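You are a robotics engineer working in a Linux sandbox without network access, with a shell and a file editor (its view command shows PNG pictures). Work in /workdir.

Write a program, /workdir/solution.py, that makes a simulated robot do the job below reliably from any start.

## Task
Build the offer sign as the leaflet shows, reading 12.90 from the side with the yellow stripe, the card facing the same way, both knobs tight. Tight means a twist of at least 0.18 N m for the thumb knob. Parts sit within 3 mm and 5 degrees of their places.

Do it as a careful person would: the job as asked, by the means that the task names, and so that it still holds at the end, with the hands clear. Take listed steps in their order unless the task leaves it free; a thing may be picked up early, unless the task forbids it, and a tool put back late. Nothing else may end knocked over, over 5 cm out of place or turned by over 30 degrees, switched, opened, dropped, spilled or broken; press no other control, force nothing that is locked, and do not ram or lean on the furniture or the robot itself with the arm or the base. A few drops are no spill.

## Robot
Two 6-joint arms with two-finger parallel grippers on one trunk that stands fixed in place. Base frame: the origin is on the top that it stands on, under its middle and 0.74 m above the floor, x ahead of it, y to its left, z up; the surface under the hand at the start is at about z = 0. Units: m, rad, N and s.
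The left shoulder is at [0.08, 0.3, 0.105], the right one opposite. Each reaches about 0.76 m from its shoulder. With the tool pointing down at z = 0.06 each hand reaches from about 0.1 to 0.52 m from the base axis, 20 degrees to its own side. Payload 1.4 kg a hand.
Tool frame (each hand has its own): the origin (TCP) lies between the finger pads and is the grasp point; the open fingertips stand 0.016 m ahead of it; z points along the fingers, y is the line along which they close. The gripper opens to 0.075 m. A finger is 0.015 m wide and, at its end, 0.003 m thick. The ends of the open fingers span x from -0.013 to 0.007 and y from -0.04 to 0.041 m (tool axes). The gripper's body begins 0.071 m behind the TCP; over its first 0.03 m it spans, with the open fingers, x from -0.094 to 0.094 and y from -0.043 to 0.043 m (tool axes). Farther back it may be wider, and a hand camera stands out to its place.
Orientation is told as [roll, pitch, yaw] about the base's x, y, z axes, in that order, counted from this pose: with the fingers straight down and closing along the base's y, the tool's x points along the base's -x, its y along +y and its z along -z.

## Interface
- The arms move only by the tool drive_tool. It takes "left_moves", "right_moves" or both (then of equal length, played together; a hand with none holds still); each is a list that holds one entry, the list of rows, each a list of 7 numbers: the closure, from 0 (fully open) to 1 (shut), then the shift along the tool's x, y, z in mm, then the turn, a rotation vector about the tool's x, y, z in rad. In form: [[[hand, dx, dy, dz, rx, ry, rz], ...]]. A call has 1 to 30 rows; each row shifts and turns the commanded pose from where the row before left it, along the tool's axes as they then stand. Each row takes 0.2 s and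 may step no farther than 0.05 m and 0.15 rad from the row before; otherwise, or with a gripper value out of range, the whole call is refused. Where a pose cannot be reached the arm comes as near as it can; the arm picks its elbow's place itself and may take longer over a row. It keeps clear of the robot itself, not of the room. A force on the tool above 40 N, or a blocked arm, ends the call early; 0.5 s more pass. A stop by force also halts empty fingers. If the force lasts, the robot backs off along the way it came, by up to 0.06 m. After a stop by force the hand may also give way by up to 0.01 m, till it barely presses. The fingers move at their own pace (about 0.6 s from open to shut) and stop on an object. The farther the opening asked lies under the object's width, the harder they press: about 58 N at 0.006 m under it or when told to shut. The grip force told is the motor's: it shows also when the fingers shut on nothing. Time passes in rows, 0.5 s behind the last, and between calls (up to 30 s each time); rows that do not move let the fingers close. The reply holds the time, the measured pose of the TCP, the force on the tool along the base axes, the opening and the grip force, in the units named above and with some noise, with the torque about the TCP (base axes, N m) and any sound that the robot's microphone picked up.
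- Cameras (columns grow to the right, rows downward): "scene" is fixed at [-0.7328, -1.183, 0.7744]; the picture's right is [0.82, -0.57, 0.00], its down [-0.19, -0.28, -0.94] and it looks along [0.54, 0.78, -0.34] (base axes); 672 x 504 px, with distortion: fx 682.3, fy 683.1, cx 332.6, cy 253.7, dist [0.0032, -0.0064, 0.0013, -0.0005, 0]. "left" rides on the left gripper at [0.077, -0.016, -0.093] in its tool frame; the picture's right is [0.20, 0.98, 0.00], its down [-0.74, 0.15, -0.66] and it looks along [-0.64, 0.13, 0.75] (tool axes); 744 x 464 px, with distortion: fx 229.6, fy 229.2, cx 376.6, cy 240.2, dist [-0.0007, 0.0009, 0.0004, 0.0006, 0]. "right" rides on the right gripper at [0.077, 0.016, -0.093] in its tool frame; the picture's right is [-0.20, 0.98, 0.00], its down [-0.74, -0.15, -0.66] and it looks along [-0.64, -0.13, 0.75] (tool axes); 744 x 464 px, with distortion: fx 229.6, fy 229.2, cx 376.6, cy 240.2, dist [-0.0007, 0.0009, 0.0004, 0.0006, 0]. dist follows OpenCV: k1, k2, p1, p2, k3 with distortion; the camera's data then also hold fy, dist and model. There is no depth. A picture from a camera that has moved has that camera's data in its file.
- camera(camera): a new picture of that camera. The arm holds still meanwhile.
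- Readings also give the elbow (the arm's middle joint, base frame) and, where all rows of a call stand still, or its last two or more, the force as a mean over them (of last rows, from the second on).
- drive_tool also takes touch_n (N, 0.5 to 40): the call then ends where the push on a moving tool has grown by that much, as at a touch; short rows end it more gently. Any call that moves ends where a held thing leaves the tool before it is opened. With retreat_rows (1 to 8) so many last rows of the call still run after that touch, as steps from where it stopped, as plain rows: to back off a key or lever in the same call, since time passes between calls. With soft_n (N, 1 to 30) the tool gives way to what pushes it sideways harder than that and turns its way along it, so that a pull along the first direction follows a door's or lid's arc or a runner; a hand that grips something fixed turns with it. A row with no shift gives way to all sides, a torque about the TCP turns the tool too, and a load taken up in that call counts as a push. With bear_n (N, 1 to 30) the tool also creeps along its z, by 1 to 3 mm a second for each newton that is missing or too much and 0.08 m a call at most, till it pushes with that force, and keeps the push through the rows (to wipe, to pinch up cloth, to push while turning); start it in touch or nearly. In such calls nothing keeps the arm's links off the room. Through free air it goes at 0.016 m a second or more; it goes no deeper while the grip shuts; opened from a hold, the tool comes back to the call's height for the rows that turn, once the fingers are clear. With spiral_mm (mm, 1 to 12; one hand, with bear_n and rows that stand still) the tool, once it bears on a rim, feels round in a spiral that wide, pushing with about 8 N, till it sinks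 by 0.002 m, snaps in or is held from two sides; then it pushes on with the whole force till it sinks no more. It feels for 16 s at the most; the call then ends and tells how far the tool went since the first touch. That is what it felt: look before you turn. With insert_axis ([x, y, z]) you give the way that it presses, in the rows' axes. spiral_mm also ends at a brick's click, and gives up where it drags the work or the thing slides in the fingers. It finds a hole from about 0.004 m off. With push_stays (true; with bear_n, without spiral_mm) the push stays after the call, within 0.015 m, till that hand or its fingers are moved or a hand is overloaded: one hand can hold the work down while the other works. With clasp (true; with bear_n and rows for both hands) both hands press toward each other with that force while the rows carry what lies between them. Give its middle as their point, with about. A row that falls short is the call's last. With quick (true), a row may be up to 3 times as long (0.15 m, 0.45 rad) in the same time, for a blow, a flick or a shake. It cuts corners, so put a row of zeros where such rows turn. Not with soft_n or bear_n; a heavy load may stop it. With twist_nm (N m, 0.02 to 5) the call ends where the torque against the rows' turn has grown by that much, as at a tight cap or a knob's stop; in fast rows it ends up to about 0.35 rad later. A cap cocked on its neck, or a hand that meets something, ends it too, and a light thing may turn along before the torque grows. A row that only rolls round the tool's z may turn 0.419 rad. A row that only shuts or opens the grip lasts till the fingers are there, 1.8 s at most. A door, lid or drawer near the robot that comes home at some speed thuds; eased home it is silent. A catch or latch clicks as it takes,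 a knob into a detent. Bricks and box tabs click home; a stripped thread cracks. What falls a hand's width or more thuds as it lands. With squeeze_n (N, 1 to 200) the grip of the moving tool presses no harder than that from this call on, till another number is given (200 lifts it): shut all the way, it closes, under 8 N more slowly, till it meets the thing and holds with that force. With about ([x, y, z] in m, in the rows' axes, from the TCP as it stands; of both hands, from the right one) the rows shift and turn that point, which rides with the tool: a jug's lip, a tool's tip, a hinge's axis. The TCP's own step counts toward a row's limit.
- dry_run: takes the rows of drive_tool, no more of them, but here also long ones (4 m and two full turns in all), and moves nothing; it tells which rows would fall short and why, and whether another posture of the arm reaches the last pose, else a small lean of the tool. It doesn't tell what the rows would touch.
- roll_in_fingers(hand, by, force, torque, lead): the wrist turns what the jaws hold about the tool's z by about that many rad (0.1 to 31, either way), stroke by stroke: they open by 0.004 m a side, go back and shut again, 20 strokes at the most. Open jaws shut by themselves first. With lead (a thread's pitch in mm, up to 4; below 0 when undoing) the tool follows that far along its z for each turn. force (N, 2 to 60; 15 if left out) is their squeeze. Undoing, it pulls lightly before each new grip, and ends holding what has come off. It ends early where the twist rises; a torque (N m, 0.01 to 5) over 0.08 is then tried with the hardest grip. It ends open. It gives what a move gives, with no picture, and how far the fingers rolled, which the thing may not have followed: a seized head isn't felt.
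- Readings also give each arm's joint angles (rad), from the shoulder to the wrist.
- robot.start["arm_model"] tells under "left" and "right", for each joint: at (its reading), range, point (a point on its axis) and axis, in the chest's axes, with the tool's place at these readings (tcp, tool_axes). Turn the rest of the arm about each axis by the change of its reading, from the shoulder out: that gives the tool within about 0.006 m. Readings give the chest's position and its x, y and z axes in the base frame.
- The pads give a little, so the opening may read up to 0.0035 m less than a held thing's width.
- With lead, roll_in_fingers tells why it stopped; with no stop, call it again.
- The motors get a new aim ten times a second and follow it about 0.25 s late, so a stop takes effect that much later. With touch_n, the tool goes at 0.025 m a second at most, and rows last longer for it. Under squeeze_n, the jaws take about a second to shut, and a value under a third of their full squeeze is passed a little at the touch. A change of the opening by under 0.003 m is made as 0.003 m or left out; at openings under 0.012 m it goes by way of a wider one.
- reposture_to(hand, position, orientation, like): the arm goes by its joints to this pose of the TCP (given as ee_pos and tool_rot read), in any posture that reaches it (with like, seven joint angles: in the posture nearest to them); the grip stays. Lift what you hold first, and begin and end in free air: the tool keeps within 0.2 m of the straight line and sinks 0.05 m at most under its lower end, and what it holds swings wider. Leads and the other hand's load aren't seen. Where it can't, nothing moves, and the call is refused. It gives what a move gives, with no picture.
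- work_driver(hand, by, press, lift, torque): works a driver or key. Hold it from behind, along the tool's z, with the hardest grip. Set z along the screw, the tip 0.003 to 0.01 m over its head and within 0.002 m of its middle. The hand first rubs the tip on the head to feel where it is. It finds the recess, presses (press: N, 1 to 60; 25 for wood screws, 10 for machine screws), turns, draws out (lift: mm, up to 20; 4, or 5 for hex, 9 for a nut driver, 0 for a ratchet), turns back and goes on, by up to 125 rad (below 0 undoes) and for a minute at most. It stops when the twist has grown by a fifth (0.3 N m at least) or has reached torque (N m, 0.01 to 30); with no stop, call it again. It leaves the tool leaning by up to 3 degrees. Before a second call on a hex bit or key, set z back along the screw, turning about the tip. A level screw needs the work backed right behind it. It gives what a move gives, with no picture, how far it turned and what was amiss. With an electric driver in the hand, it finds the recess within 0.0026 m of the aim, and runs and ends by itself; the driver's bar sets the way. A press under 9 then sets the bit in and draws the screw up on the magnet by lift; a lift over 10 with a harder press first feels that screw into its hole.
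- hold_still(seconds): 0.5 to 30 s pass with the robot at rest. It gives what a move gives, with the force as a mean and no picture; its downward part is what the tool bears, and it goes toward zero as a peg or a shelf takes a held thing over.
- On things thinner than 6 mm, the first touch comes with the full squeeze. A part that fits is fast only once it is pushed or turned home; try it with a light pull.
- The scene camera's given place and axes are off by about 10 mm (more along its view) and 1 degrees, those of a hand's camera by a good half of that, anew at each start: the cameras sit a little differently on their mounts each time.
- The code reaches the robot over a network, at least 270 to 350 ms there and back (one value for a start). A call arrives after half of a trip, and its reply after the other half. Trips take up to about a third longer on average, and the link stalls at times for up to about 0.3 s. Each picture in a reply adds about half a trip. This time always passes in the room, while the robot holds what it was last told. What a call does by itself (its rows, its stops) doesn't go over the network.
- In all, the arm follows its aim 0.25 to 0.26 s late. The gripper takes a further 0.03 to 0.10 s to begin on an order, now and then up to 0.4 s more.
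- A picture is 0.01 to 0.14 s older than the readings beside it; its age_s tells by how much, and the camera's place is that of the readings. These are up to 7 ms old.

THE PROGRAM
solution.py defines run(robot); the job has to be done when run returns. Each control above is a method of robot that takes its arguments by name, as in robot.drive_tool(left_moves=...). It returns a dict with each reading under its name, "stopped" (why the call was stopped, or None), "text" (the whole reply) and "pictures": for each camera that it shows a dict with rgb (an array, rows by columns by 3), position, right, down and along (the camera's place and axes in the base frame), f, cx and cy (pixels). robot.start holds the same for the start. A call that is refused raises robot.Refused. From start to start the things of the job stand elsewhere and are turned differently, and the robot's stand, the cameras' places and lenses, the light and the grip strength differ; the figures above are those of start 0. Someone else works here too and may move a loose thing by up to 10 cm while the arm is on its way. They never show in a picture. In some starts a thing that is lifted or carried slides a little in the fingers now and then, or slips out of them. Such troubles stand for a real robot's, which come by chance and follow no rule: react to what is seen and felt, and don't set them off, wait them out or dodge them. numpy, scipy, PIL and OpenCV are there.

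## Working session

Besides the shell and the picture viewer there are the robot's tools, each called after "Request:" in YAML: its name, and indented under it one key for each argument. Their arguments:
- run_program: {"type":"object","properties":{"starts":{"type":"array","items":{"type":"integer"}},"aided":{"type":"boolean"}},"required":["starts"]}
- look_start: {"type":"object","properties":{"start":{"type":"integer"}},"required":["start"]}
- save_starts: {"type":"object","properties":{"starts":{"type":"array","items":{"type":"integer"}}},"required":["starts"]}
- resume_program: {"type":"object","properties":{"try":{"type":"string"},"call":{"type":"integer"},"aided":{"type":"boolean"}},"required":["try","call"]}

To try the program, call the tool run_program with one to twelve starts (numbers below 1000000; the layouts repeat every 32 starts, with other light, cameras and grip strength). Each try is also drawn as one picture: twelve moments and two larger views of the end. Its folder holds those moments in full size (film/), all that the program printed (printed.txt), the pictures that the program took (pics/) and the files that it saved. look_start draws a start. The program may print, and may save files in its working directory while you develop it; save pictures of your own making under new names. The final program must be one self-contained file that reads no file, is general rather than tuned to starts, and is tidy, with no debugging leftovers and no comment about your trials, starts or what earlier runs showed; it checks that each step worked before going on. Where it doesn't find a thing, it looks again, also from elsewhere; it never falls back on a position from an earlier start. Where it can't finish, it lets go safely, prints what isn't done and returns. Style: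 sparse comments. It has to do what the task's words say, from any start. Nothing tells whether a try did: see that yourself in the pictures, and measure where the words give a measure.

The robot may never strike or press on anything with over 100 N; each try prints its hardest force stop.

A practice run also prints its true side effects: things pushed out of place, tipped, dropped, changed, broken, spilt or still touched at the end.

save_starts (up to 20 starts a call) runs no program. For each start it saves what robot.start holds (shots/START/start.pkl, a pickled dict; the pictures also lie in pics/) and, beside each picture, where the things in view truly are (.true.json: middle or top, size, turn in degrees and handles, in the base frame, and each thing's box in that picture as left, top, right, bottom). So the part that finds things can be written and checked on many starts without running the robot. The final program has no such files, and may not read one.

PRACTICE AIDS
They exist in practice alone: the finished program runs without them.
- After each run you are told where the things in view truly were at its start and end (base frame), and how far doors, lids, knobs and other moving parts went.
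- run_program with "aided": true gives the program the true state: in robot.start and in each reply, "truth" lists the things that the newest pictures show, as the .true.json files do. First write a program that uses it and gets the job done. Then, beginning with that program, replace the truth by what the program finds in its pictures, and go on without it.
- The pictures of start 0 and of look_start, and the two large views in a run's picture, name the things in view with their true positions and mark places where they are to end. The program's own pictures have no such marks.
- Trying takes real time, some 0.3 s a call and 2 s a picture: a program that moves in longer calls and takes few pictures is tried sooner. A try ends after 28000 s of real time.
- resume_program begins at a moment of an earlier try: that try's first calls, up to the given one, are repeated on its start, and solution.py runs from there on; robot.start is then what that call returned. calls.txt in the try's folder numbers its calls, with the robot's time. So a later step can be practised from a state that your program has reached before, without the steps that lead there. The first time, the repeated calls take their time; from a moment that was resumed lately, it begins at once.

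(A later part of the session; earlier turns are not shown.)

```bash
cd /workdir && cat src/c_shapes.py src/d_picture.py src/e_belief.py
```

```text
# ---------------------------------------------------------------- the parts' shapes

DARK, WHITE, RED, YELLOW, GREEN, WOOD, METAL = range(7)
QUARTER = np.pi / 2


class Shape:
    """Edges to be found in pictures, boxes to keep clear of, and a coloured skin.

    It is given in mm with z from the foot, and kept in m about its middle. x runs along
    the part, and its printed side faces -y.
    """

    def __init__(self, size, colour):
        self.size, self.colour = np.array(size) * MM, colour
        self.edges, self.boxes = np.zeros((0, 13)), np.zeros((0, 6))
        self.skin, self.halo = np.zeros((0, 7)), np.zeros((0, 10))
        self.badge = None

    def point(self, p):
        return np.asarray(p, float) * MM - self.size[2] / 2 * EZ

    def edge(self, a, b, face, other, outline_only=False):
        self.edges = np.vstack([self.edges, np.r_[self.point(a), self.point(b), face, other, outline_only]])

    def box(self, size, at=(0, 0, 0), edges=True, foot=True, painted=True):
        half = np.array(size) / 2
        middle = at + half[2] * EZ
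        self.boxes = np.vstack([self.boxes, np.r_[self.point(middle), half * MM]])
        for i, j, k in ((0, 1, 2), (1, 2, 0), (2, 0, 1)):
            u, v, w = np.eye(3)[[i, j, k]]
            for a, b in grid([-1, 1], [-1, 1]):
                centre = middle + a * half[i] * u + b * half[j] * v
                if edges and (foot or centre[2] > at[2]):
                    self.edge(centre - half[k] * w, centre + half[k] * w, a * u, b * v)
                for t in spaced(size[k], 30, 2) if painted else ():
                    p = self.point(centre + 5 * (a * u + b * v) + t * w)
                    self.halo = np.vstack([self.halo, np.r_[p, a * u, b * v, min(size[k] / 2, 30)]])
            for a in (-1, 1) if painted else ():
                face = self.spots(middle + a * half[k] * w, size[i] * u, size[j] * v, a * w)
                self.skin = np.vstack([self.skin, face])
        return self

    def spots(self, middle, u, v, face):
        steps = grid(*(spaced(norm(side), 26, 1 + (norm(side) > 10) + (norm(side) > 26)) for side in (u, v)))
        area = norm(u) * norm(v) / len(steps)
        return np.array([np.r_[self.point(middle + a * unit(u) + b * unit(v)), face, area] for a, b in steps])

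    def loop(self, corners, face):
        for a, b in zip(corners, np.roll(corners, -1, 0)):
            self.edge(a, b, face, face)
        return self

    def patch(self, middle, size, face=EZ, colour=None):
        u, v = size[0] * EX, size[1] * np.cross(face, EX)
        if colour is not None:
            kept = (self.skin[:, 3:6] @ face < 0.5) | (
                abs((self.skin[:, :3] - self.point(middle)) @ unit(np.array([u, v])).T)
                > (np.array(size) / 2 + 2) * MM).any(1)
            self.skin = self.skin[kept]
            self.badge = colour, self.spots(middle, u, v, face)
        return self.loop([middle + (a * u + b * v) / 2 for a, b in ((-1, -1), (1, -1), (1, 1), (-1, 1))], face)

    def rod(self, radius, foot, top, rims):
        spokes = rot(2, np.arange(25) * np.pi / 12)[..., 0]
        faces = unit(spokes[:-1] + spokes[1:])
        for k in range(24):
            a, b = radius * spokes[k:k + 2]
            self.edge(a + foot * EZ, a + top * EZ, faces[k], faces[k - 1], outline_only=True)
            for z, end in ((top, EZ), (foot, -EZ))[:rims]:
                self.edge(a + z * EZ, b + z * EZ, faces[k], end)
        return self

    @cached_property
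    def rim(self):
        """Points all over the shape's edges, to test it against obstacles while it is carried."""
        return np.vstack([box[:3] + grid(*(np.linspace(-h, h, int(h / 0.011) + 2) for h in box[3:]))
                          for box in self.boxes])

    def resting(self, turns):
        """The shape's poses on the table, turned as given."""
        return frame(abs(turns[..., 2, :]) @ self.size[:, None] / 2 * EZ, turns)


def spaced(length, step, least):
    count = max(round(length / step), least)
    return ((np.arange(count) + 0.5) / count - 0.5) * length


def rail(height, colour):
    return Shape((236, 24, height), colour).box((236, 24, height))


SPAN = 100
BASE = Shape((260, 96, 36), DARK).box((260, 96, 12)).patch((0, -34.3, 12), (120, 16.6), EZ, YELLOW)
TILE_RAIL = rail(14, RED).patch((0, 0, 14), (160, 15))
CARD_RAIL = rail(20, WHITE).patch((0, 0, 20), (171, 4.6))
TOP_RAIL = rail(12, DARK)
for end in (-SPAN, SPAN):
    BASE.box((26, 26, 24), (end, 0, 12), foot=False, painted=False).patch((end, 0, 36), (14, 14))
    TILE_RAIL.patch((end, 0, 14), (12.7, 12.7)).patch((end, 0, 0), (12.7, 12.7), -EZ)
    CARD_RAIL.patch((end, 0, 20), (12.8, 12.8)).patch((end, 0, 0), (12.8, 12.8), -EZ)
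    TOP_RAIL.loop(3.75 * rot(2, np.arange(8) * np.pi / 4)[..., 0] + (end, 0, 12), EZ)
POST = (Shape((20, 20, 170), METAL).box((12, 12, 146)).box((20, 20, 2.5), (0, 0, 18), painted=False)
        .rod(3, 146, 170, rims=1).box((5, 5, 24), (0, 0, 146), edges=False, painted=False))
HOLDER = Shape((200, 80, 24), WOOD).box((200, 80, 24))
CARD = Shape((170, 4, 62), WHITE).box((170, 4, 62)).patch((-55, -2, 30.5), (50, 49), -EY, GREEN)
KNOB = Shape((28, 28, 20), DARK).rod(14, 6.5, 20, rims=2).box((23, 23, 20), edges=False)
TILE_WIDTHS = {"1": 31, "2": 35, ".": 17, "9": 36, "0": 37, "3": 34, "6": 36}
TILES = {mark: Shape((width, 14, 50), YELLOW).box((width, 14, 50)) for mark, width in TILE_WIDTHS.items()}
LEAFLET = (Shape((420, 2, 297), WHITE).box((420, 2, 297))
           .box((420, 70, 200), (0, 36, 0), edges=False, painted=False))
LEAFLET_LEAN = rot(0, -0.47)


def open_fingers(side):
    """The edges of the open fingers that stand out against the room in the hand's own camera."""
    shape, toward_lens = Shape((0, 0, 0), METAL), unit(np.array([0.7, 0, -0.7]))
    lines = [(k, a, b) for k in (-1, 1) for a, b in (((7, 2.85, 15), (7, 7.63, -12)),
                                                     ((7, 7.63, -12), (7, 23, -48.7)),
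                                                     ((-7.1, 0, 14.2), (-54.1, 2.36, -41.6)))]
    lines += [(1, (6, 0, 15.7), (-6, 0, 14.3)), (-1, (4, 24.4, -62.6), (-27, 24.4, -62.6)),
              (1, (4, 26, -68.8), (-18, 26, -68.8))]
    for k, *ends in lines:
        a, b = (np.array(ends) + [0, 37.45, 0]) * [1, k * side, 1]
        shape.edge(a, b, toward_lens, toward_lens)
    return shape
# ---------------------------------------------------------------- pictures

class Picture:
    """One picture of a hand's camera, with the arm's state when it was taken."""

    def __init__(self, arm, arms, shot):
        self.arm, self.q, self.way, self.gap = arm, arm.q.copy(), arm.way.copy(), arm.gap
        self.rgb = np.asarray(shot["rgb"], np.float32)
        self.focal = np.array([shot["f"], shot.get("fy", shot["f"])])
        self.centre = np.array([shot["cx"], shot["cy"]])
        self.dist = shot.get("dist", [0] * 5)
        balls = [np.column_stack(other.balls(other.q, other.gap)) for other in arms]
        self.balls = np.vstack([b[-LIMB_BALLS:] if other is arm else b for b, other in zip(balls, arms)])
        self.last = np.array(self.rgb.shape[1::-1]) - 1

    def tool(self):
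        return self.arm.tool(self.q, self.way)

    def pose(self):
        return self.tool() @ self.arm.lens()

    def pixels(self, seen):
        """Where points, given in the camera's axes, show; those behind it fall far outside."""
        ahead = np.maximum(seen[..., 2], 1e-3)
        x, y = np.clip(seen[..., 0] / ahead, -4, 4), np.clip(seen[..., 1] / ahead, -4, 4)
        k1, k2, p1, p2 = self.dist[:4]
        r2 = np.minimum(x * x + y * y, 5)
        swell = 1 + k1 * r2 + k2 * r2 * r2
        u = x * swell + 2 * p1 * x * y + p2 * (r2 + 2 * x * x)
        v = y * swell + 2 * p2 * x * y + p1 * (r2 + 2 * y * y)
        return np.stack([np.where(seen[..., 2] > 0.01, u, 9), v], -1) * self.focal + self.centre

    def lookup(self, image, u):
        whole = np.clip(u + 0.5, 0, self.last).astype(int)
        return image[whole[..., 1], whole[..., 0]]

    def free_of_hand(self, gap):
        """1 where the camera sees past its own hand, 0 there and along the picture's border."""
        free = np.zeros(self.rgb.shape[:2], np.uint8)
        free[3:-3, 3:-3] = 1
        levels = [0.016, -0.012, -0.042, -0.053, -0.072]
        pieces = [[(x, k * (gap / 2 + t), z) for z in pair for x in (finger_back(z), 0.007)
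                   for t in (0, finger_thickness(z) + 0.001)]
                  for pair in zip(levels, levels[1:]) for k in (-1, 1)]
        pieces.append(grid([-0.07, 0.008], [-0.046, 0.046], [-0.069, -0.125]))
        pieces.append(grid([-0.03, 0.008], self.arm.side * (gap / 2 + np.array([-0.036, 0.026])), [-0.0625, -0.072]))
        for piece in pieces:
            outline = self.pixels(apply(inv(self.arm.lens()), piece))
            cv2.fillConvexPoly(free, cv2.convexHull(np.round(outline).astype(np.int32)), 0)
        return cv2.erode(free, np.ones((7, 7), np.uint8))

    @cached_property
    def free(self):
        return self.free_of_hand(self.gap)

    def on_plane(self, u, height):
        """Where the rays through pixels meet a level plane; NaN where they run upward."""
        camera = self.pose()
        rays = np.c_[(u - self.centre) / self.focal, np.ones(len(u))] @ axes(camera).T
        return pos(camera) + rays * (height - camera[2, 3]) / np.where(rays[:, 2:] < -0.02, rays[:, 2:], np.nan)

    @cached_property
    def balanced(self):
        """The picture in multiples of the table's colour."""
        u = grid(range(8, self.last[0], 12), range(8, self.last[1], 12))
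        free = self.lookup(self.free, u) > 0
        near = free & (norm(self.on_plane(u, 0)[:, :2] - [0.2, self.pose()[1, 3]]) < 0.4)
        samples = self.lookup(self.rgb, u[near if near.sum() > 60 else free])
        grey = samples.std(1) < 0.2 * samples.mean(1)
        table = np.median(samples[grey] if grey.sum() > 20 else samples, 0)
        return (self.rgb + 3) / (table + 3).astype(np.float32)

    @cached_property
    def colours(self):
        """How much each pixel is of each colour. Dark and white only count against their surroundings."""
        r, g, b = cv2.split(cv2.GaussianBlur(self.balanced, (0, 0), 0.6))
        light, rich = np.log((r + g + b) / 3), 1 - b / np.maximum(r, g)
        hue = (g - b) / np.maximum(r - b, 0.02)
        vivid = ramp(rich, 0.22, 0.36)
        yellow = vivid * ramp(hue, 0.6, 0.7) * ramp(hue, 1.4, 1.1)
        red = vivid * ramp(hue, 0.33, 0.22)
        printed = vivid * cv2.morphologyEx(yellow, cv2.MORPH_CLOSE, np.ones((11, 11), np.uint8))
        maps = {DARK: (1 - vivid) * np.clip(-light / 0.35, -1.5, 2.5) - vivid,
                WHITE: (1 - vivid) * np.clip(light / 0.3 + np.minimum(rich, 0.15) / 0.12, -1.5, 3) - vivid,
                RED: red * (1 - printed),
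                YELLOW: printed,
                GREEN: vivid * ramp(hue, 1.4, 2),
                WOOD: vivid * ramp(hue, 0.22, 0.33) * ramp(hue, 0.7, 0.6),
                METAL: (1 - vivid) * np.minimum(abs(light - cv2.blur(light, (41, 41))) / 0.15, 2)}
        return np.stack([maps[colour] for colour in sorted(maps)]).astype(np.float16)

    @cached_property
    def window(self):
        """The part of the picture to aim things at."""
        return cv2.erode(self.free_of_hand(FULL_GAP), np.ones((25, 25), np.uint8))
# ---------------------------------------------------------------- what is where

ON_TABLE = np.array([4, 4, 0.2, 2, 2, 80]) * 1e-3


class Thing:
    """A part with its pose: in the tool's frame while an arm holds it, else in the room's."""

    def __init__(self, name, shape, slots):
        self.name, self.shape, self.slots = name, shape, slots
        self.T, self.arm = None, None

    def pose(self):
        return self.arm.tool() @ self.T if self.arm else self.T

    def boxes(self, T=None):
        T = self.pose() if T is None else T
        return [(T @ frame(box[:3]), box[3:]) for box in self.shape.boxes]


class Belief:
    """One Kalman filter over both arms' calibration and the poses of all things."""

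    def __init__(self):
        self.arms = [Arm("left", 0), Arm("right", CAL_MEAN.size)]
        self.things = []
        self.cov = np.diag(np.tile(CAL_SPREAD.ravel(), 2) ** 2)

    def known(self):
        return [thing for thing in self.things if thing.T is not None]

    def add(self, name, shape):
        thing = Thing(name, shape, len(self.cov) + np.arange(6))
        self.things.append(thing)
        self.cov = np.pad(self.cov, (0, 6))
        return thing

    def put(self, thing, T, spread=ON_TABLE, arm=None):
        thing.T, thing.arm = T, arm
        self.cov[thing.slots] = self.cov[:, thing.slots] = 0
        self.loosen(thing, spread)

    def loosen(self, thing, spread):
        self.cov[thing.slots, thing.slots] += np.square(spread)

    def wander(self, arm, q):
        """What the calibration does not explain fades as the arm moves on."""
        keep = 0.97 * np.exp(-abs(q - arm.seen_at).sum() / 0.6)
        slots = arm.slots[DRIFT]
        arm.cal[DRIFT] *= keep
        self.cov[slots] *= keep
        self.cov[:, slots] *= keep
        self.cov[slots, slots] += (1 - keep ** 2) * CAL_SPREAD[DRIFT] ** 2
        arm.seen_at = q.copy()

    def tool_twists(self, arm, q, way):
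        J = np.zeros((6, len(self.cov)))
        J[:, arm.slots[:MOUNT]] = arm.jacobian(q, way)[:, None] * arm.terms(q, way)
        J[:, arm.slots[MOUNT]] = twists(np.eye(3), pos(arm.mount()))
        return J

    def seen_from(self, picture, thing):
        """How the filter's state moves a thing against a picture's camera."""
        J = -self.tool_twists(picture.arm, picture.q, picture.way)
        J[:, picture.arm.slots[LENS]] = -twists(axes(picture.tool()), pos(picture.pose()))
        place = pos(thing.pose())
        if thing.arm:
            J += self.tool_twists(thing.arm, thing.arm.q, thing.arm.way)
        J[:, thing.slots] = twists(axes(thing.arm.tool()) if thing.arm else np.eye(3), place)
        return twists(np.eye(3), -place) @ J

    def correct(self, J, information, pull):
        """Take in a measurement of J @ state, given as information and information @ value."""
        cross = self.cov @ J.T
        gain = cross @ np.linalg.inv(np.eye(6) + information @ J @ cross)
        change = gain @ pull
        self.cov -= gain @ information @ cross.T
        self.cov = (self.cov + self.cov.T) / 2
        for arm in self.arms:
            arm.cal += change[arm.slots]
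        for thing in self.known():
            thing.T = nudged(thing.T, change[thing.slots])
```

```bash
cd /workdir && cat src/f_track.py src/g_sight.py
```

```text
# ---------------------------------------------------------------- matching shapes to pictures

def block(x, y, z):
    low, high = np.array([x, y, z], float).T
    return frame((low + high) / 2), (high - low) / 2


STANDS = [block((0.02, 0.1), (y - 0.04, y + 0.04), (0, 0.15)) for y in (0.3, -0.3)]
FIXTURES = STANDS + [block((0.02, 0.097), (y - 0.102, y + 0.102), (0, 0.002)) for y in (0.3, -0.3)] + [
    block((-0.052, 0.052), (-0.052, 0.052), (0, 0.1)), block((-0.25, 0.03), (-0.03, 0.03), (0.1, 0.8))]


def behind(eye, points, boxes, pad):
    """Which points are hidden from the eye by boxes."""
    if not boxes:
        return np.zeros(len(points), bool)
    back, half = inv(np.array([T for T, _ in boxes])), np.array([h for _, h in boxes])[:, None] + pad
    start = apply(back, eye)[:, None]
    rays = apply(back, points) - start + 1e-12
    cuts = np.sort([(half - start) / rays, (-half - start) / rays], 0)
    return (np.maximum(cuts[0].max(-1), 0) < np.minimum(cuts[1].min(-1), 1)).any(0)


def behind_balls(eye, points, balls):
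    rays = points - eye
    along = np.clip((balls[:, :3] - eye) @ rays.T / norm(rays) ** 2, 0, 1)
    return (norm(along[..., None] * rays - (balls[:, None, :3] - eye)) < balls[:, 3:] + 0.003).any(0)


def in_sight(picture, points, boxes):
    camera = picture.pose()
    shown = picture.lookup(picture.free, picture.pixels(apply(inv(camera), points))) > 0
    shown[shown] = ~(behind(pos(camera), points[shown], boxes, 0.001)
                     | behind_balls(pos(camera), points[shown], picture.balls))
    return shown


def colour_match(picture, shape, poses, open_view):
    """For each pose: how well the shape's colour fills its outline and ends there, and how much of it shows."""
    M = inv(picture.pose()) @ poses
    eye = pos(inv(M))

    def facing(spots, first):
        return eye @ spots[:, first:first + 3].T - (spots[:, :3] * spots[:, first:first + 3]).sum(1)

    def sample(spots, weights, colour):
        u = picture.pixels(apply(M, spots[:, :3]))
        shown = weights * picture.lookup(open_view, u)
        share = shown.sum(1) / (weights.sum(1) + 1e-9)
        return picture.lookup(picture.colours[colour], u), shown / (shown.sum(1, keepdims=True) + 1e-9), share

    skin, halo = shape.skin, shape.halo
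    inner, inner_weights, shown = sample(skin, np.maximum(facing(skin, 3), 0) * skin[:, 6], shape.colour)
    outer, outer_weights, around = sample(halo, (facing(halo, 3) * facing(halo, 6) < 0) * halo[:, 9], shape.colour)
    high, low = (inner * inner_weights).sum(1, keepdims=True), (outer * outer_weights).sum(1, keepdims=True)
    level, step = (high + low) / 2, np.maximum(high - low, 0.1) / 3
    fits = ((ramp(inner, level - step, level + step) * inner_weights).sum(1)
            - (ramp(outer, level - step, level + step) * outer_weights).sum(1)) * ramp(high - low, 0, 0.7)[:, 0]
    if shape.badge:
        colour, spots = shape.badge
        values, weights, share = sample(spots, np.ones_like(facing(spots, 3)), colour)
        share *= ramp(facing(spots, 3)[:, 0] / norm(eye), 0.1, 0.3) / 2
        fits += share * ((values * weights).sum(1) - fits)
    return fits, np.minimum(shown, 1.5 * around)


def climb(score, poses, step, rounds=(1, 0.6, 0.35, 0.2), keep=10):
    """Random search: the best poses are scattered again and again, by less each time."""
    for shrink in rounds:
        best = poses[np.argsort(-score(poses))[:keep]]
        noise = shrink * RNG.normal(size=(24, len(best), 6)) @ step.T
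        poses = np.concatenate([best, nudged(best, noise).reshape(-1, 4, 4)])
    scores = score(poses)
    return poses[scores.argmax()], scores.max()


def root(cov):
    values, vectors = np.linalg.eigh(cov)
    return vectors * np.sqrt(np.maximum(values, 1e-14))


class Outline:
    """Points along those edges of a shape that a picture should show."""

    def __init__(self, picture, shape, T, boxes):
        self.picture, self.camera = picture, picture.pose()
        edges, eye = shape.edges, apply(inv(T), pos(self.camera))
        a, b = edges[:, :3], edges[:, 3:6]
        view = unit(eye - (a + b) / 2)
        facing = np.array([(view * edges[:, 6:9]).sum(1), (view * edges[:, 9:12]).sum(1)])
        visible = np.where(edges[:, 12] > 0, facing.prod(0) < 0, facing.max(0) > 0.12)
        if shape.colour == DARK:
            visible &= np.maximum(apply(T, a)[:, 2], apply(T, b)[:, 2]) > 0.002
        span = norm(np.cross(view, b - a)) / norm(eye - (a + b) / 2) * picture.focal[0]
        counts = visible * np.clip(np.round(span / 4 + 0.2), 0, 30).astype(int)
        self.edge = np.repeat(np.arange(len(edges)), counts)
        t = (np.arange(counts.sum()) - np.repeat(counts.cumsum() - counts, counts) + 0.5) / counts[self.edge]
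        self.points, self.along = a[self.edge] + t[:, None] * (b - a)[self.edge], unit(b - a)[self.edge]
        total = len(t)
        own = [(T @ frame(box[:3]), box[3:]) for box in shape.boxes]
        places = apply(T, self.points)
        kept = in_sight(picture, places, boxes) & ~behind(pos(self.camera), places, own, -0.0004)
        self.points, self.along, self.edge = self.points[kept], self.along[kept], self.edge[kept]
        self.shown = kept.sum() / max(total, 1)

    def project(self, T):
        """Pixels, their normals, and how far a nudge of T moves them along these."""
        M = inv(self.camera) @ T
        seen = apply(M, self.points)
        u = self.picture.pixels(seen)
        normals = unit(self.picture.pixels(seen + 1e-4 * self.along @ axes(M).T) - u) @ [[0, 1], [-1, 0]]
        scaled = normals * self.picture.focal / seen[:, 2:]
        pull = np.c_[scaled, -(scaled * seen[:, :2]).sum(1) / seen[:, 2]] @ axes(self.camera).T
        return u, normals, np.c_[pull, np.cross(self.points @ axes(T).T, pull)]

    def contrast(self, u, normals, reach):
        """The strength of edges across each point, at offsets of half a pixel."""
        offsets = np.arange(-2 * reach - 2, 2 * reach + 3) / 2
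        lines = 0
        for side in (-1, 0, 1):
            where = (u + side * normals @ [[0, -1], [1, 0]])[:, None] + offsets[:, None] * normals[:, None]
            lines += cv2.remap(self.picture.rgb, where.astype(np.float32), None, cv2.INTER_LINEAR) / 3
        return offsets[2:-2], norm(lines[:, 4:] - lines[:, :-4]) / np.sqrt(lines[:, 2:-2].mean(2) + 15)

    def nearest_edges(self, u, normals, reach):
        offsets, strength = self.contrast(u, normals, reach)
        left, middle, right = strength[:, :-2], strength[:, 1:-1], strength[:, 2:]
        merit = ((middle >= left) & (middle > right) & (middle > 0.9)) * np.minimum(middle, 5)
        rows, k = np.arange(len(u)), (merit * np.exp(-(offsets[1:-1] / reach) ** 2)).argmax(1)
        a, b, c = left[rows, k], middle[rows, k], right[rows, k]
        shift = np.clip(0.25 * (a - c) / np.minimum(a - 2 * b + c, -1e-6), -0.25, 0.25)
        return offsets[k + 1] + shift, np.minimum(merit[rows, k] / 3, 1)

    def search(self, T, cov):
        """The pose within cov whose edges lie best on the picture's."""
        u, normals, J = self.project(T)
        moves = J @ root(cov)
        spread = norm(moves).max()
        if spread < 0.8:
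            return T
        reach = int(min(3 * spread + 2, 24))
        strength = np.minimum(self.contrast(u, normals, reach)[1] / 4, 1) ** 0.7
        best, rows = np.zeros((1, 6)), np.arange(len(u))
        for shrink in (1, 0.5, 0.25, 0.12):
            table = cv2.GaussianBlur(strength, (0, 0), 1 + 0.5 * spread * shrink, sigmaY=0.01)
            trials = best[RNG.integers(len(best), size=700)] + shrink * RNG.normal(size=(700, 6))
            trials[:len(best)] = best
            columns = np.clip(2 * (trials @ moves.T + reach) + 0.5, 0, 4 * reach).astype(int)
            best = trials[np.argsort(0.002 * norm(trials) ** 2 - table[rows, columns].mean(1))[:12]]
        return nudged(T, root(cov) @ best[0])

    def refine(self, T, prior, cov):
        """Fit the edges from T on. Gives the pose, what the edges tell about prior, and their support."""
        crowd = np.bincount(self.edge)[self.edge]
        precision = np.linalg.inv(cov + 1e-12 * np.eye(6))
        for reach in (3, 2, 2):
            u, normals, J = self.project(T)
            offsets, strength = self.nearest_edges(u, normals, reach)
            start, step = between(prior, T), np.zeros(6)
            for _ in range(4):
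                misses = offsets - J @ step
                weights = strength / (1 + (misses / (0.3 * reach)) ** 2) ** 2 / (0.3 ** 2 + crowd * 0.15 ** 2)
                information, pull = J.T * weights @ J, J.T @ (weights * (offsets + J @ start))
                step = np.linalg.solve(information + precision, pull) - start
            T = nudged(T, step)
        blur = np.linalg.inv(np.eye(6) + information * np.square([1.2e-4] * 3 + [1.2e-3] * 3))
        return T, blur @ information, blur @ pull, ((strength > 0) & (abs(misses) < 0.8)).mean()
# ---------------------------------------------------------------- finding things

UPRIGHT = np.eye(3)[None]
SLIDE = np.diag([0.005, 0.005, 0, 0, 0, 0.1])


class Sight(Belief):
    """Finds things in pictures and feeds what it measures to the filter."""

    def boxes(self, skip=()):
        return FIXTURES + [box for thing in self.known() if thing not in skip for box in thing.boxes()]

    def open_view(self, picture, skip=()):
        """1 where neither the robot nor a known thing is in the picture."""
        view, back = picture.free.copy(), inv(picture.pose())
        for T, half in self.boxes(skip):
            corners = apply(back @ T, grid([-1, 1], [-1, 1], [-1, 1]) * (half + 0.001))
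            if corners[:, 2].min() > 0.02:
                cv2.fillConvexPoly(view, cv2.convexHull(picture.pixels(corners).round().astype(np.int32)), 0)
        for centre, radius in zip(apply(back, picture.balls[:, :3]), picture.balls[:, 3]):
            if centre[2] > 0.06:
                size = radius * picture.focal[0] * norm(centre) / centre[2] ** 2
                cv2.circle(view, picture.pixels(centre).round().astype(int).tolist(), int(size) + 1, 0, -1)
        return view

    def track(self, picture, thing, start=None, need=0.55):
        """Measure a thing where it is expected. Gives the share of its edges found, None if it is hidden."""
        J, prior = self.seen_from(picture, thing), thing.pose()
        cov = J @ self.cov @ J.T
        T, boxes = prior if start is None else start, self.boxes([thing])
        outline = Outline(picture, thing.shape, T, boxes)
        if len(outline.points) < 10 or outline.shown < 0.2:
            return None
        moves = outline.project(T)[2]
        near = cov
        if norm(moves @ root(cov)).max() > 5 and thing.shape.colour != METAL:
            view, precision = self.open_view(picture, [thing]), np.linalg.inv(cov + 1e-12 * np.eye(6))

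            def score(poses):
                fits, shown = colour_match(picture, thing.shape, poses, view)
                steps = between(prior, poses)
                return fits * ramp(shown, 0, 0.4) - 0.004 * (steps @ precision * steps).sum(1)

            scatter = RNG.normal(size=(600, 6)) * RNG.uniform(0, 1.3, (600, 1)) @ root(cov).T
            T = climb(score, nudged(T, scatter), root(cov), (0.4, 0.25, 0.15, 0.1, 0.06))[0]
            near = np.linalg.inv(precision + moves.T @ moves / len(moves) / 2.0 ** 2)
            outline = Outline(picture, thing.shape, T, boxes)
            if len(outline.points) < 10:
                return None
        T, information, pull, support = outline.refine(outline.search(T, near), prior, cov)
        surprise = pull @ np.linalg.pinv(information + information @ cov @ information, 1e-9) @ pull
        if surprise > 40:
            return 0.0
        if support >= need:
            self.correct(J, information, pull)
        return support

    def take_in(self, picture, things=None):
        self.wander(picture.arm, picture.q)
        return {thing: self.track(picture, thing) for thing in things or self.known()}

    def learn_lens(self, picture):
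        """Find where the camera sits from a picture of the open fingers against a blurred room."""
        fingers = self.add("fingers", open_fingers(picture.arm.side))
        self.put(fingers, np.eye(4), np.zeros(6), picture.arm)
        picture.free = np.ones_like(picture.free)
        for _ in range(12):
            found = self.track(picture, fingers, need=0.8)
            if found and found >= 0.8:
                break
        self.things.remove(fingers)
        return found

    def from_above(self, shape, pictures, views, height, centre, radius, cell):
        """The shape's colour on a level plane, as all pictures show it together."""
        steps = np.arange(-radius, radius, cell)
        points = np.stack(np.broadcast_arrays(centre[0] + steps[:, None], centre[1] + steps, height), -1)
        total, weights = np.zeros((2, len(steps), len(steps)), np.float32)
        for picture, view in zip(pictures, views):
            seen = apply(inv(picture.pose()), points)
            u = picture.pixels(seen)
            weight = picture.lookup(view, u) / norm(seen) ** 3
            total += weight * picture.lookup(picture.colours[shape.colour], u)
            weights += weight
        return points, total / (weights + 0.5), (weights > 0).astype(np.float32)

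    def hunt(self, shape, pictures, allowed, centre, radius, turns=UPRIGHT, tries=6, skip=()):
        """Poses on the table at which the pictures show a shape, with their scores, the best first."""
        views, cell, seeds = [self.open_view(picture, skip) for picture in pictures], 0.004, []
        for rest in shape.resting(turns):
            size = abs(axes(rest)) @ shape.size
            points, plan, covered = self.from_above(shape, pictures, views, 0.7 * size[2], centre, radius, cell)
            yaws = np.arange(0, np.pi, 0.09 if size.max() > 0.1 else 0.4)
            responses = np.array([footprint_response(plan, covered, size, yaw, cell) for yaw in yaws])
            best = responses.max(0) * allowed(points)
            peaks = np.argwhere((best > 0.1) & (best == cv2.dilate(best, np.ones((9, 9), np.uint8))))
            seeds += [(best[i, j], frame(points[i, j] * [1, 1, 0], rot(2, yaws[responses[:, i, j].argmax()])) @ rest)
                      for i, j in peaks]
        found = []
        for _, seed in sorted(seeds, key=lambda seed: -seed[0])[:tries]:
            merit = [colour_match(picture, shape, seed[None], view)[1][0] / norm(pos(picture.pose()) - pos(seed))
                     for picture, view in zip(pictures, views)]
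            chosen = [k for k in np.argsort(merit)[::-1][:5] if merit[k] > 0]

            def score(poses):
                fits, shown = np.moveaxis([colour_match(pictures[k], shape, poses, views[k]) for k in chosen], 1, 0)
                return (fits * shown).sum(0) / (shown.sum(0) + 0.15)

            if chosen:
                spins = np.arange(0, 2 * np.pi, np.pi if shape.size.max() > 0.1 else np.pi / 8)
                poses = frame(pos(seed), rot(2, spins) @ axes(seed))
                step = SLIDE * [1, 1, 1, 1, 1, min(0.08 / shape.size.max(), 2)]
                found.append(climb(score, poses, step, (1.5, 1, 0.5, 0.3), keep=6))
        return sorted(found, key=lambda hit: -hit[1])

    def find_base(self, picture):
        """The base by its yellow stripe, in one picture of a camera whose place is only roughly known."""
        count, labels = cv2.connectedComponents(((picture.colours[YELLOW] > 0.5) * picture.free).astype(np.uint8))
        best = None, 0
        for label in range(1, count):
            spots = picture.on_plane(np.argwhere(labels == label)[:, ::-1], 0.012)[:, :2]
            if len(spots) < 80 or not np.isfinite(spots).all() or norm(spots.mean(0)) > 0.8:
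                continue
            middle = spots.mean(0)
            spread, directions = np.linalg.eigh(np.cov(spots.T))
            width, length = np.sqrt(12 * spread)
            if 0.09 < length < 0.15 and 0.01 < width < 0.026:
                yaws = np.arctan2(*directions[::-1, 1]) + np.array([0, np.pi])
                poses = frame(np.r_[middle, 0], rot(2, yaws)) @ frame((0, 0.0343, 0.018))
                hit = climb(lambda T: np.prod(colour_match(picture, BASE, T, picture.free), 0), poses,
                            np.diag([0.005, 0.005, 0.008, 0.03, 0.03, 0.04]), (1, 1, 0.6, 0.35, 0.2))
                if hit[1] > best[1] and abs(wrap(yaw_of(hit[0]) + QUARTER)) < 1.4:
                    best = hit
        return best


def footprint_response(plan, covered, size, yaw, cell):
    """How much a rectangle at each place of a plan stands out from the strip around it."""
    half = int(norm(size[:2]) / 2 / cell) + 5
    steps = np.arange(-half, half + 1) * cell
    local = abs(np.stack(np.broadcast_arrays(steps[:, None], steps), -1) @ rot(2, yaw)[:2, :2])
    outside = (local - size[:2] / 2).max(-1)
    means = []
    for region in (outside < 0, (outside > 0.004) & (outside < 0.014)):
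        kernel = (region / region.sum()).astype(np.float32)
        share = cv2.filter2D(covered, -1, kernel)
        means.append(cv2.filter2D(plan, -1, kernel) / np.maximum(share, 0.05))
        outside_share = share
    return (means[0] - means[1]) * ramp(outside_share, 0.2, 0.6)
```

```bash
cd /workdir && cat src/h_plan.py src/i_drive.py dev/rec.py dev/survey.py dev/off.py tools/build.py
```

```text
# ---------------------------------------------------------------- keeping clear

# The walls and the neighbouring kit, and what is assumed until the table has been looked over,
# all in the frame of the sign's base.
SURROUNDINGS = [block((-2, 2), (0.48, 1.5), (-0.1, 1)), block((-2, -0.87), (-1, 1), (-0.1, 1)),
                block((0.585, 1.6), (-0.08, 0.5), (-0.1, 0.08)), block((0.75, 1.6), (0.2, 0.5), (-0.1, 0.27))]
UNSEEN = [block((-0.8, 0.8), (-0.12, 0.5), (-0.1, 0.165)), block((-0.3, 0.8), (0.26, 0.5), (-0.1, 0.26))]
LEVERS = np.array([0.4, 0.4, 0.35, 0.22, 0.2, 0.13])
ROOMY = 0.035


def gaps_to_boxes(centres, radii, boxes):
    """How far each ball stays from the table and from all boxes, up to ROOMY."""
    points, radii = centres.reshape(-1, 3), np.broadcast_to(radii, centres.shape[:-1]).ravel()
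    gaps = np.minimum(points[:, 2] - radii, ROOMY)
    order = np.argsort(points[:, 2] - radii)
    points, radii, nearest = points[order], radii[order], gaps[order]
    lowest, reach = points[:, 2] - radii - ROOMY, radii.max() + ROOMY
    low, high = points.min(0) - reach, points.max(0) + reach
    for T, half in boxes:
        extent = abs(axes(T)) @ half
        if (pos(T) + extent > low).all() and (pos(T) - extent < high).all():
            n = np.searchsorted(lowest, T[2, 3] + extent[2])
            outside = abs((points[:n] - pos(T)) @ axes(T)) - half
            depth = np.minimum(np.maximum(np.maximum(outside[:, 0], outside[:, 1]), outside[:, 2]), 0)
            nearest[:n] = np.minimum(nearest[:n], norm(np.maximum(outside, 0)) + depth - radii[:n])
    gaps[order] = nearest
    return gaps.reshape(centres.shape[:-1])


def gaps_to_balls(centres, radii, others, other_radii):
    square = ((centres ** 2).sum(-1)[..., None] + (others ** 2).sum(-1)[..., None, :]
              - 2 * centres @ others.swapaxes(-1, -2))
    return (np.sqrt(np.maximum(square, 0)) - other_radii).min(-1) - radii


def posture_pool(arm, count):
    q = RNG.uniform([-2, -0.9, 0.5, -1.2, -1.3, -1.95], [2, 1.6, 2.7, 1.47, 1.3, 1.95], (10 * count, 6))
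    tool = shifted(chain(q)[2], arm.home)
    useful = (tool[:, 2, 3] > 0.06) & (tool[:, 2, 3] < 0.42) & (tool[:, 2, 2] < -0.2) & (tool[:, 0, 3] > 0)
    return q[useful][:count]


class Planner(Sight):
    """Works out postures and paths that keep the arms clear of everything known."""

    def __init__(self):
        super().__init__()
        self.base = self.add("base", BASE)
        self.surveyed = False
        self.pools = {arm: posture_pool(arm, 25000) for arm in self.arms}
        self.windows = {}

    def other(self, arm):
        return self.arms[arm is self.arms[0]]

    def obstacles(self, skip=()):
        if self.base.T is None:
            return FIXTURES
        room = SURROUNDINGS if self.surveyed else SURROUNDINGS + UNSEEN
        return self.boxes(skip) + [(self.base.T @ T, half) for T, half in room]

    def clearance(self, arm, q, gap, boxes, load=None):
        """The narrowest gap for each posture; load is a carried thing's points in the tool's frame."""
        centres, radii = arm.balls(q, gap)
        radii = radii + np.r_[np.zeros(2 * len(FINGER)), np.full(len(PALM), 0.002), np.full(LIMB_BALLS, 0.006)]
        upper, upper_radii = centres[:, -LIMB_BALLS:][:, :4], radii[-LIMB_BALLS:][:4]
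        hand = np.arange(len(radii) - LIMB_BALLS)
        if load is not None:
            centres = np.concatenate([apply(arm.tool(q), load), centres], 1)
            radii, hand = np.r_[np.zeros(len(load)), radii], np.arange(len(hand) + len(load))
        rest = np.r_[hand, len(hand) + np.arange(2, LIMB_BALLS)]
        gaps = np.minimum(gaps_to_boxes(centres[:, rest], radii[rest], boxes).min(1),
                          gaps_to_balls(centres[:, hand[::2]], radii[hand[::2]], upper, upper_radii).min(1))
        other = self.other(arm)
        balls, sizes = other.balls(other.q, other.gap)
        near = ((centres > balls.min(0) - 0.14) & (centres < balls.max(0) + 0.14)).all(-1).any(1)
        if near.any():
            apart = gaps_to_balls(centres[near], radii, balls[2::3], sizes[2::3]).min(1)
            gaps[near] = np.minimum(gaps[near], np.minimum(apart, gaps_to_balls(
                centres[near], radii, balls[-LIMB_BALLS - 1:], sizes[-LIMB_BALLS - 1:]).min(1)) - 0.015)
        return gaps

    def load_of(self, arm):
        return apply(arm.held.T, arm.held.shape.rim) if arm.held else None

    def route(self, arm, goal):
        """Corners of a joint path from the arm's posture to goal."""
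        boxes, load, start = self.obstacles([arm.held]), self.load_of(arm), arm.goal
        levers = LEVERS + (0 if load is None else norm(load).max() / 2)

        def clear(q):
            return self.clearance(arm, q, max(arm.gap, FULL_GAP * (1 - arm.closure)), boxes, load)

        ends = clear(np.array([start, goal]))

        def free(a, b, margin):
            q = np.linspace(a, b, int(norm((b - a) * levers) / 0.012) + 3)[1:-1]
            need = np.minimum(ends[0] + 0.15 * norm((q - start) * levers), ends[1] + 0.15 * norm((q - goal) * levers))
            return (clear(q) >= np.minimum(need - 0.002, margin)).all()

        for margin in (0.028, 0.02, 0.013):
            if free(start, goal, margin):
                return [goal]
            lifts = grid([0], [0], [0.03, 0.06, 0.1, 0.15])
            nodes = [arm.solve(shifted(T, lifts - back * T[:3, 2] * lifts[:, 2:]))
                     for T in arm.tool(np.array([start, goal])) for back in (0, 1)]
            blend = np.clip(RNG.uniform(-0.3, 1.3, (500, 1)), 0, 1)
            scatter = RNG.normal(size=(500, 6)) * RNG.uniform(0.03, 0.5, (500, 1))
            nodes = np.vstack(nodes + [start + blend * (goal - start) + scatter])
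            nodes = nodes[within_limits(nodes)]
            nodes = np.vstack([start, goal, nodes[clear(nodes) > margin + 0.002][:130]])
            lengths = norm((nodes[:, None] - nodes) * levers) + 0.05
            queue, reached = [(0, 0, 0, 0)], {}
            for _ in range(600):
                while queue and queue[0][2] in reached:
                    heapq.heappop(queue)
                if not queue:
                    break
                _, cost, node, parent = heapq.heappop(queue)
                if node == 0 or free(nodes[parent], nodes[node], margin):
                    reached[node] = reached[parent] + [nodes[node]] if node else []
                    if node == 1:
                        return reached[1]
                    for k, total in enumerate(cost + lengths[node]):
                        heapq.heappush(queue, (total + 1.3 * lengths[k, 1] * (k != 1), total, k, node))
        raise Trouble(f"no free way for the {arm.name} arm")

    def viewpoints(self, arm, points, merit, skip=(), count=3):
        """Postures from which the arm's camera sees points well, as (worth, posture), the best first.

        merit turns what shows (postures by points) and the rays from the points to the camera into a worth.
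        """
        pool, picture = self.pools[arm], self.windows[arm]
        cameras = arm.tool(pool) @ arm.lens()
        shown = picture.lookup(picture.window, picture.pixels(apply(inv(cameras), points)))
        rays = pos(cameras)[:, None] - points
        effort = 0.06 * norm((pool - arm.goal) * LEVERS)
        best = np.argsort(effort - merit(shown, rays, pool))[:1500]
        best = best[self.clearance(arm, pool[best], FULL_GAP, self.obstacles([arm.held]), self.load_of(arm)) > 0.03]
        best, boxes, other = best[:80], self.boxes([*skip, arm.held]), self.other(arm)
        own, sizes = arm.balls(pool[best], FULL_GAP)
        for k, centres in zip(best, own):
            balls = np.vstack([np.c_[centres, sizes][-LIMB_BALLS:], np.column_stack(other.balls(other.q, other.gap))])
            eye = pos(cameras[k])
            shown[k] *= ~(behind(eye, points, boxes, 0.001) | behind_balls(eye, points, balls))
        worth = merit(shown[best], rays[best], pool[best]) - effort[best]
        return [(worth[k], pool[best[k]]) for k in np.argsort(-worth)[:count]]
# ---------------------------------------------------------------- driving

class Driver:
    """Sends joint paths as rows, leading each joint by the lag that its friction causes."""

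    def __init__(self, robot, arms):
        self.robot, self.arms = robot, arms
        self.take(robot.start)

    def take(self, reply):
        for arm in self.arms:
            arm.read(reply)
        return reply

    def anchor(self, arm, q):
        """Rows only add to the commanded pose; this sets it outright."""
        T = shifted(chain(q)[2], arm.home)
        like = np.insert(q * [-arm.side, 1, 1, 1, arm.side, arm.side] + [0, 0, 0, 0, np.pi / 2, 0], 2, 0)
        angles = Rotation.from_matrix(axes(T) @ DOWN).as_euler("xyz")
        try:
            self.take(self.robot.reposture_to(hand=arm.name, position=pos(T).tolist(),
                                              orientation=angles.tolist(), like=like.tolist()))
        except self.robot.Refused:
            q = arm.q
        arm.aim, arm.goal, arm.lean = q.copy(), arm.q.copy(), np.sign(q - arm.q)

    def send(self, arm, aims, **options):
        rows = []
        for aim in np.clip(aims, LOW + 0.004, HIGH - 0.004):
            for count in itertools.count(1):
                poses = chain(np.linspace(arm.aim, aim, count + 1))[2]
                steps = inv(poses[:-1]) @ poses[1:]
                turns = log_rot(axes(steps))
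                if norm(pos(steps)).max() < 0.049 and norm(turns).max() < 0.148:
                    break
            rows += np.c_[np.full(count, arm.closure), pos(steps) / MM, turns].tolist()
            arm.aim = aim
        for first in range(0, len(rows), 30):
            moves = {arm.name + "_moves": [rows[first:first + 30]]}
            reply = self.take(self.robot.drive_tool(**moves, **options))
            if reply["stopped"]:
                self.anchor(arm, arm.q)
                raise Trouble(f"the {arm.name} arm stopped: {reply['stopped']}")

    def follow(self, arm, goals, lead=0.0, learn=True):
        """Take the joints through goals; lead is added to their aims, as for a push."""
        aims = []
        for goal in goals:
            step = goal - arm.goal
            arm.lean = np.where(abs(step) > 2e-4, np.sign(step), arm.lean)
            arm.way = np.clip(arm.way + step / 0.002, -1, 1)
            aims.append(goal + np.where(arm.lean > 0, arm.lag[1], arm.lag[-1]))
            arm.goal = goal
        self.send(arm, np.array(aims) + lead)
        if learn:
            for lean in (1, -1):
                lag = np.clip(arm.aim - arm.q, lean * FRICTION_LAG - 0.015, lean * FRICTION_LAG + 0.015)
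                arm.lag[lean] = np.where(arm.lean == lean, lag, arm.lag[lean])

    def travel(self, arm, corners):
        goals, last = [], arm.goal
        for corner in corners:
            poses = chain(np.linspace(last, corner, 9))[2]
            steps = between(poses[:-1], poses[1:])
            count = 3 + int(8 * max(norm(steps[:, :3]).max() / 0.04, norm(steps[:, 3:]).max() / 0.13))
            pace = np.minimum(np.minimum(np.arange(count), np.arange(count)[::-1]) * 0.45 + 0.25, 1)
            goals += list(last + (corner - last) * (pace.cumsum() / pace.sum())[:, None])
            last = corner
        self.follow(arm, goals)

    def rise(self, arm):
        """Straight up from wherever the hand is, pitching it only as far as the wrist needs."""
        T = chain(arm.q)[2]
        pitches = exp_rot(np.arange(0, 1.2, 0.03)[:, None] * -chain(arm.q)[1][1])
        goals = []
        for lift in np.arange(0.02, max(0.245 - T[2, 3], 0.03), 0.02):
            q = joint_angles(frame(pos(T) + lift * EZ, pitches @ axes(T)))
            goals += list(q[within_limits(q)][:1])
        self.anchor(arm, goals[0] if goals else arm.q)
        if goals:
            self.follow(arm, goals)

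    def picture(self, arm):
        return Picture(arm, self.arms, self.robot.camera(camera=arm.name)["pictures"][arm.name])
import pickle, time
class Rec:
    """records every call and reply"""
    def __init__(self, robot):
        self._r=robot; self.start=robot.start; self.Refused=robot.Refused; self.log=[('start',{},robot.start)]; self.truth={}
        self._t(robot.start)
    def _t(self,r):
        if r.get('truth') is not None: self.last_truth=r['truth']
    def __getattr__(self,n):
        f=getattr(self._r,n)
        def g(**kw):
            try: r=f(**kw)
            except self.Refused as e:
                self.log.append((n,kw,e.args));print('REFUSED',n,e);raise
            self.log.append((n,kw,r));self._t(r)
            if r.get('stopped'): print('STOP',len(self.log)-1,r['stopped'])
            odd=[l for l in r.get('text','').split('\n') if any(w in l for w in('reach','sound','hear','short','clear of'))]
            if odd: print('ODD',len(self.log)-1,odd)
            return r
        return g
    def save(self,name='log.pkl'):
        pickle.dump(self.log,open(name,'wb'))
SURVEY = np.array([[1.47, 0.42, 0.85, 1.4, -0.94, 1.85], [1.32, -0.47, 1.63, 1.3, -0.59, 1.58],
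                   [0.56, 0.18, 1.07, 1.4, -0.64, 1.84], [0.13, -0.15, 1.41, 1.43, -0.72, 1.57],
                   [-0.14, -0.18, 1.24, 1.3, -0.1, 1.82], [-0.58, -0.19, 1.19, 1.44, -0.12, 1.57],
                   [-0.3, -0.25, 1.3, 1.42, 0, 0], [0.03, -0.31, 1.57, 1.41, 0.66, -1.88],
                   [0.31, -0.37, 1.4, 1.43, 0.15, -1.8], [1.2, -0.21, 1.3, 1.34, 0.16, -1.52]])
PARK=np.array([1.0,-0.45,1.4,1.3,0,0])
def run(robot):
    robot=Rec(robot);arms=[Arm('left',0),Arm('right',48)];d=Driver(robot,arms);pics=[]
    wall=None
    for t in robot.start['truth']:
        if t['name']=='sign base': wall=frame(t['centre'],rot(2,np.radians(t['yaw'])))
    for a in arms:
        d.rise(a);d.travel(a,[PARK*[a.side,1,1,1,a.side,a.side]])
    for a in arms:
        m=np.array([a.side,1,1,1,a.side,a.side])
        for q in SURVEY:
            if wall is not None:
                C,r=a.balls(q*m,.075)
                if (apply(inv(wall),C)[:,1]+r).max()>0.42: continue
            d.travel(a,[q*m]);e=(a.q-a.goal)*1000
            r=robot.camera(camera=a.name);pics.append((a.name,a.q.copy(),a.way.copy(),a.gap,r['pictures'][a.name],r.get('truth'),a.aim.copy(),a.lean.copy()))
        d.travel(a,[PARK*m])
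    d.anchor(a,a.q);print((a.aim-a.q)*1000)
    pickle.dump(pics,open('survey.pkl','wb'))
import sys;sys.path.insert(0,'/workdir/tools');sys.path.insert(0,'/workdir/dev')
import build;build.load()
from sol import *
import sol,pickle,time
from mont import mont
NAMES={'sign base':('base',BASE),'tile rail':('tile rail',TILE_RAIL),'card rail':('card rail',CARD_RAIL),'top rail':('top rail',TOP_RAIL),'post holder':('holder',HOLDER),'sign post':('post',POST),'offer card':('card',CARD),'thumb knob':('knob',KNOB),'decimal point tile':('.',TILES['.'])}
for k,v in dict(one='1',two='2',nine='9',zero='0',three='3',six='6').items(): NAMES['figure %s tile'%k]=(v,TILES[v])
def tpose(t): return frame(t['centre'],rot(2,np.radians(t['yaw'])))
def survey(s,B):
    L=pickle.load(open(f'/workdir/data/s{s}.pkl','rb'));pics=[];th={}
    for a in B.arms: a.q=np.array([a.side,-.45,1.4,1.3,0,0])
    for n,q,way,gap,shot,truth,aim,lean in L:
        a=B.arms[n=='right'];a.q,a.way,a.gap=q,way,gap;pics.append(Picture(a,B.arms,shot));a.q=np.array([a.side,-.45,1.4,1.3,0,0])
        for t in truth: th[(t['name'],tuple(t['centre']))]=t
    return pics,list(th.values())
def draw(p,items,k=1,boxes=[],flip=True):
    im=cv2.resize(np.ascontiguousarray(p.rgb[...,::-1].astype(np.uint8)),None,fx=k,fy=k,interpolation=cv2.INTER_CUBIC)
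    for shape,T in items:
        o=Outline(p,shape,T,boxes)
        if not len(o.points): continue
        u,n,J=o.project(T);d,w=o.nearest_edges(u,n,2)
        for ui,di,wi in zip(u,d,w):
            x,y=np.round((ui+.5)*k-.5).astype(int);c=(255,0,0) if wi==0 else (0,255,0) if abs(di)<.8 else (255,0,255)
            if k>1: cv2.circle(im,(x,y),1,c,-1)
            else: im[y:y+2,x:x+2]=c
    return im[::-1,::-1].copy() if flip else im
def cmap(p):
    pal=np.array([(255,0,0),(255,255,255),(0,0,255),(0,255,255),(0,255,0),(0,100,200),(0,0,0)],np.float32)
    return (np.clip(np.moveaxis(p.colours,0,-1).astype(np.float32).clip(0,1)@pal,0,255)*(.3+.7*p.free[...,None])).astype(np.uint8)[::-1,::-1].copy()
def lens(B,pics,L=None):
    out=[]
    for a in B.arms:
        ps=[p for p in pics if p.arm is a][:5];p=ps[0];a.q,a.way=p.q,p.way
        m=Picture(a,B.arms,dict(rgb=np.median([p.rgb for p in ps],0),f=p.focal[0],fy=p.focal[1],cx=p.centre[0],cy=p.centre[1],dist=p.dist))
        out.append(B.learn_lens(m))
    return out
import glob,sys,os
def source(extra=()):
    return '\n\n'.join(open(f).read().rstrip('\n')+'\n' for f in sorted(glob.glob('/workdir/src/[a-z]_*.py'))+list(extra))
def load(extra=()):
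    """build the library as module 'sol'"""
    os.makedirs('/tmp/b',exist_ok=True);p='/tmp/b/sol%d.py'%os.getpid();open(p,'w').write(source(extra))
    import importlib.util
    sp=importlib.util.spec_from_file_location('sol',p);m=importlib.util.module_from_spec(sp);sys.modules['sol']=m;sp.loader.exec_module(m)
    import numpy as np;np.set_printoptions(precision=4,suppress=True,linewidth=170)
    return m
if __name__=='__main__':
    open('/workdir/solution.py','w').write(source(sys.argv[1:]))
```

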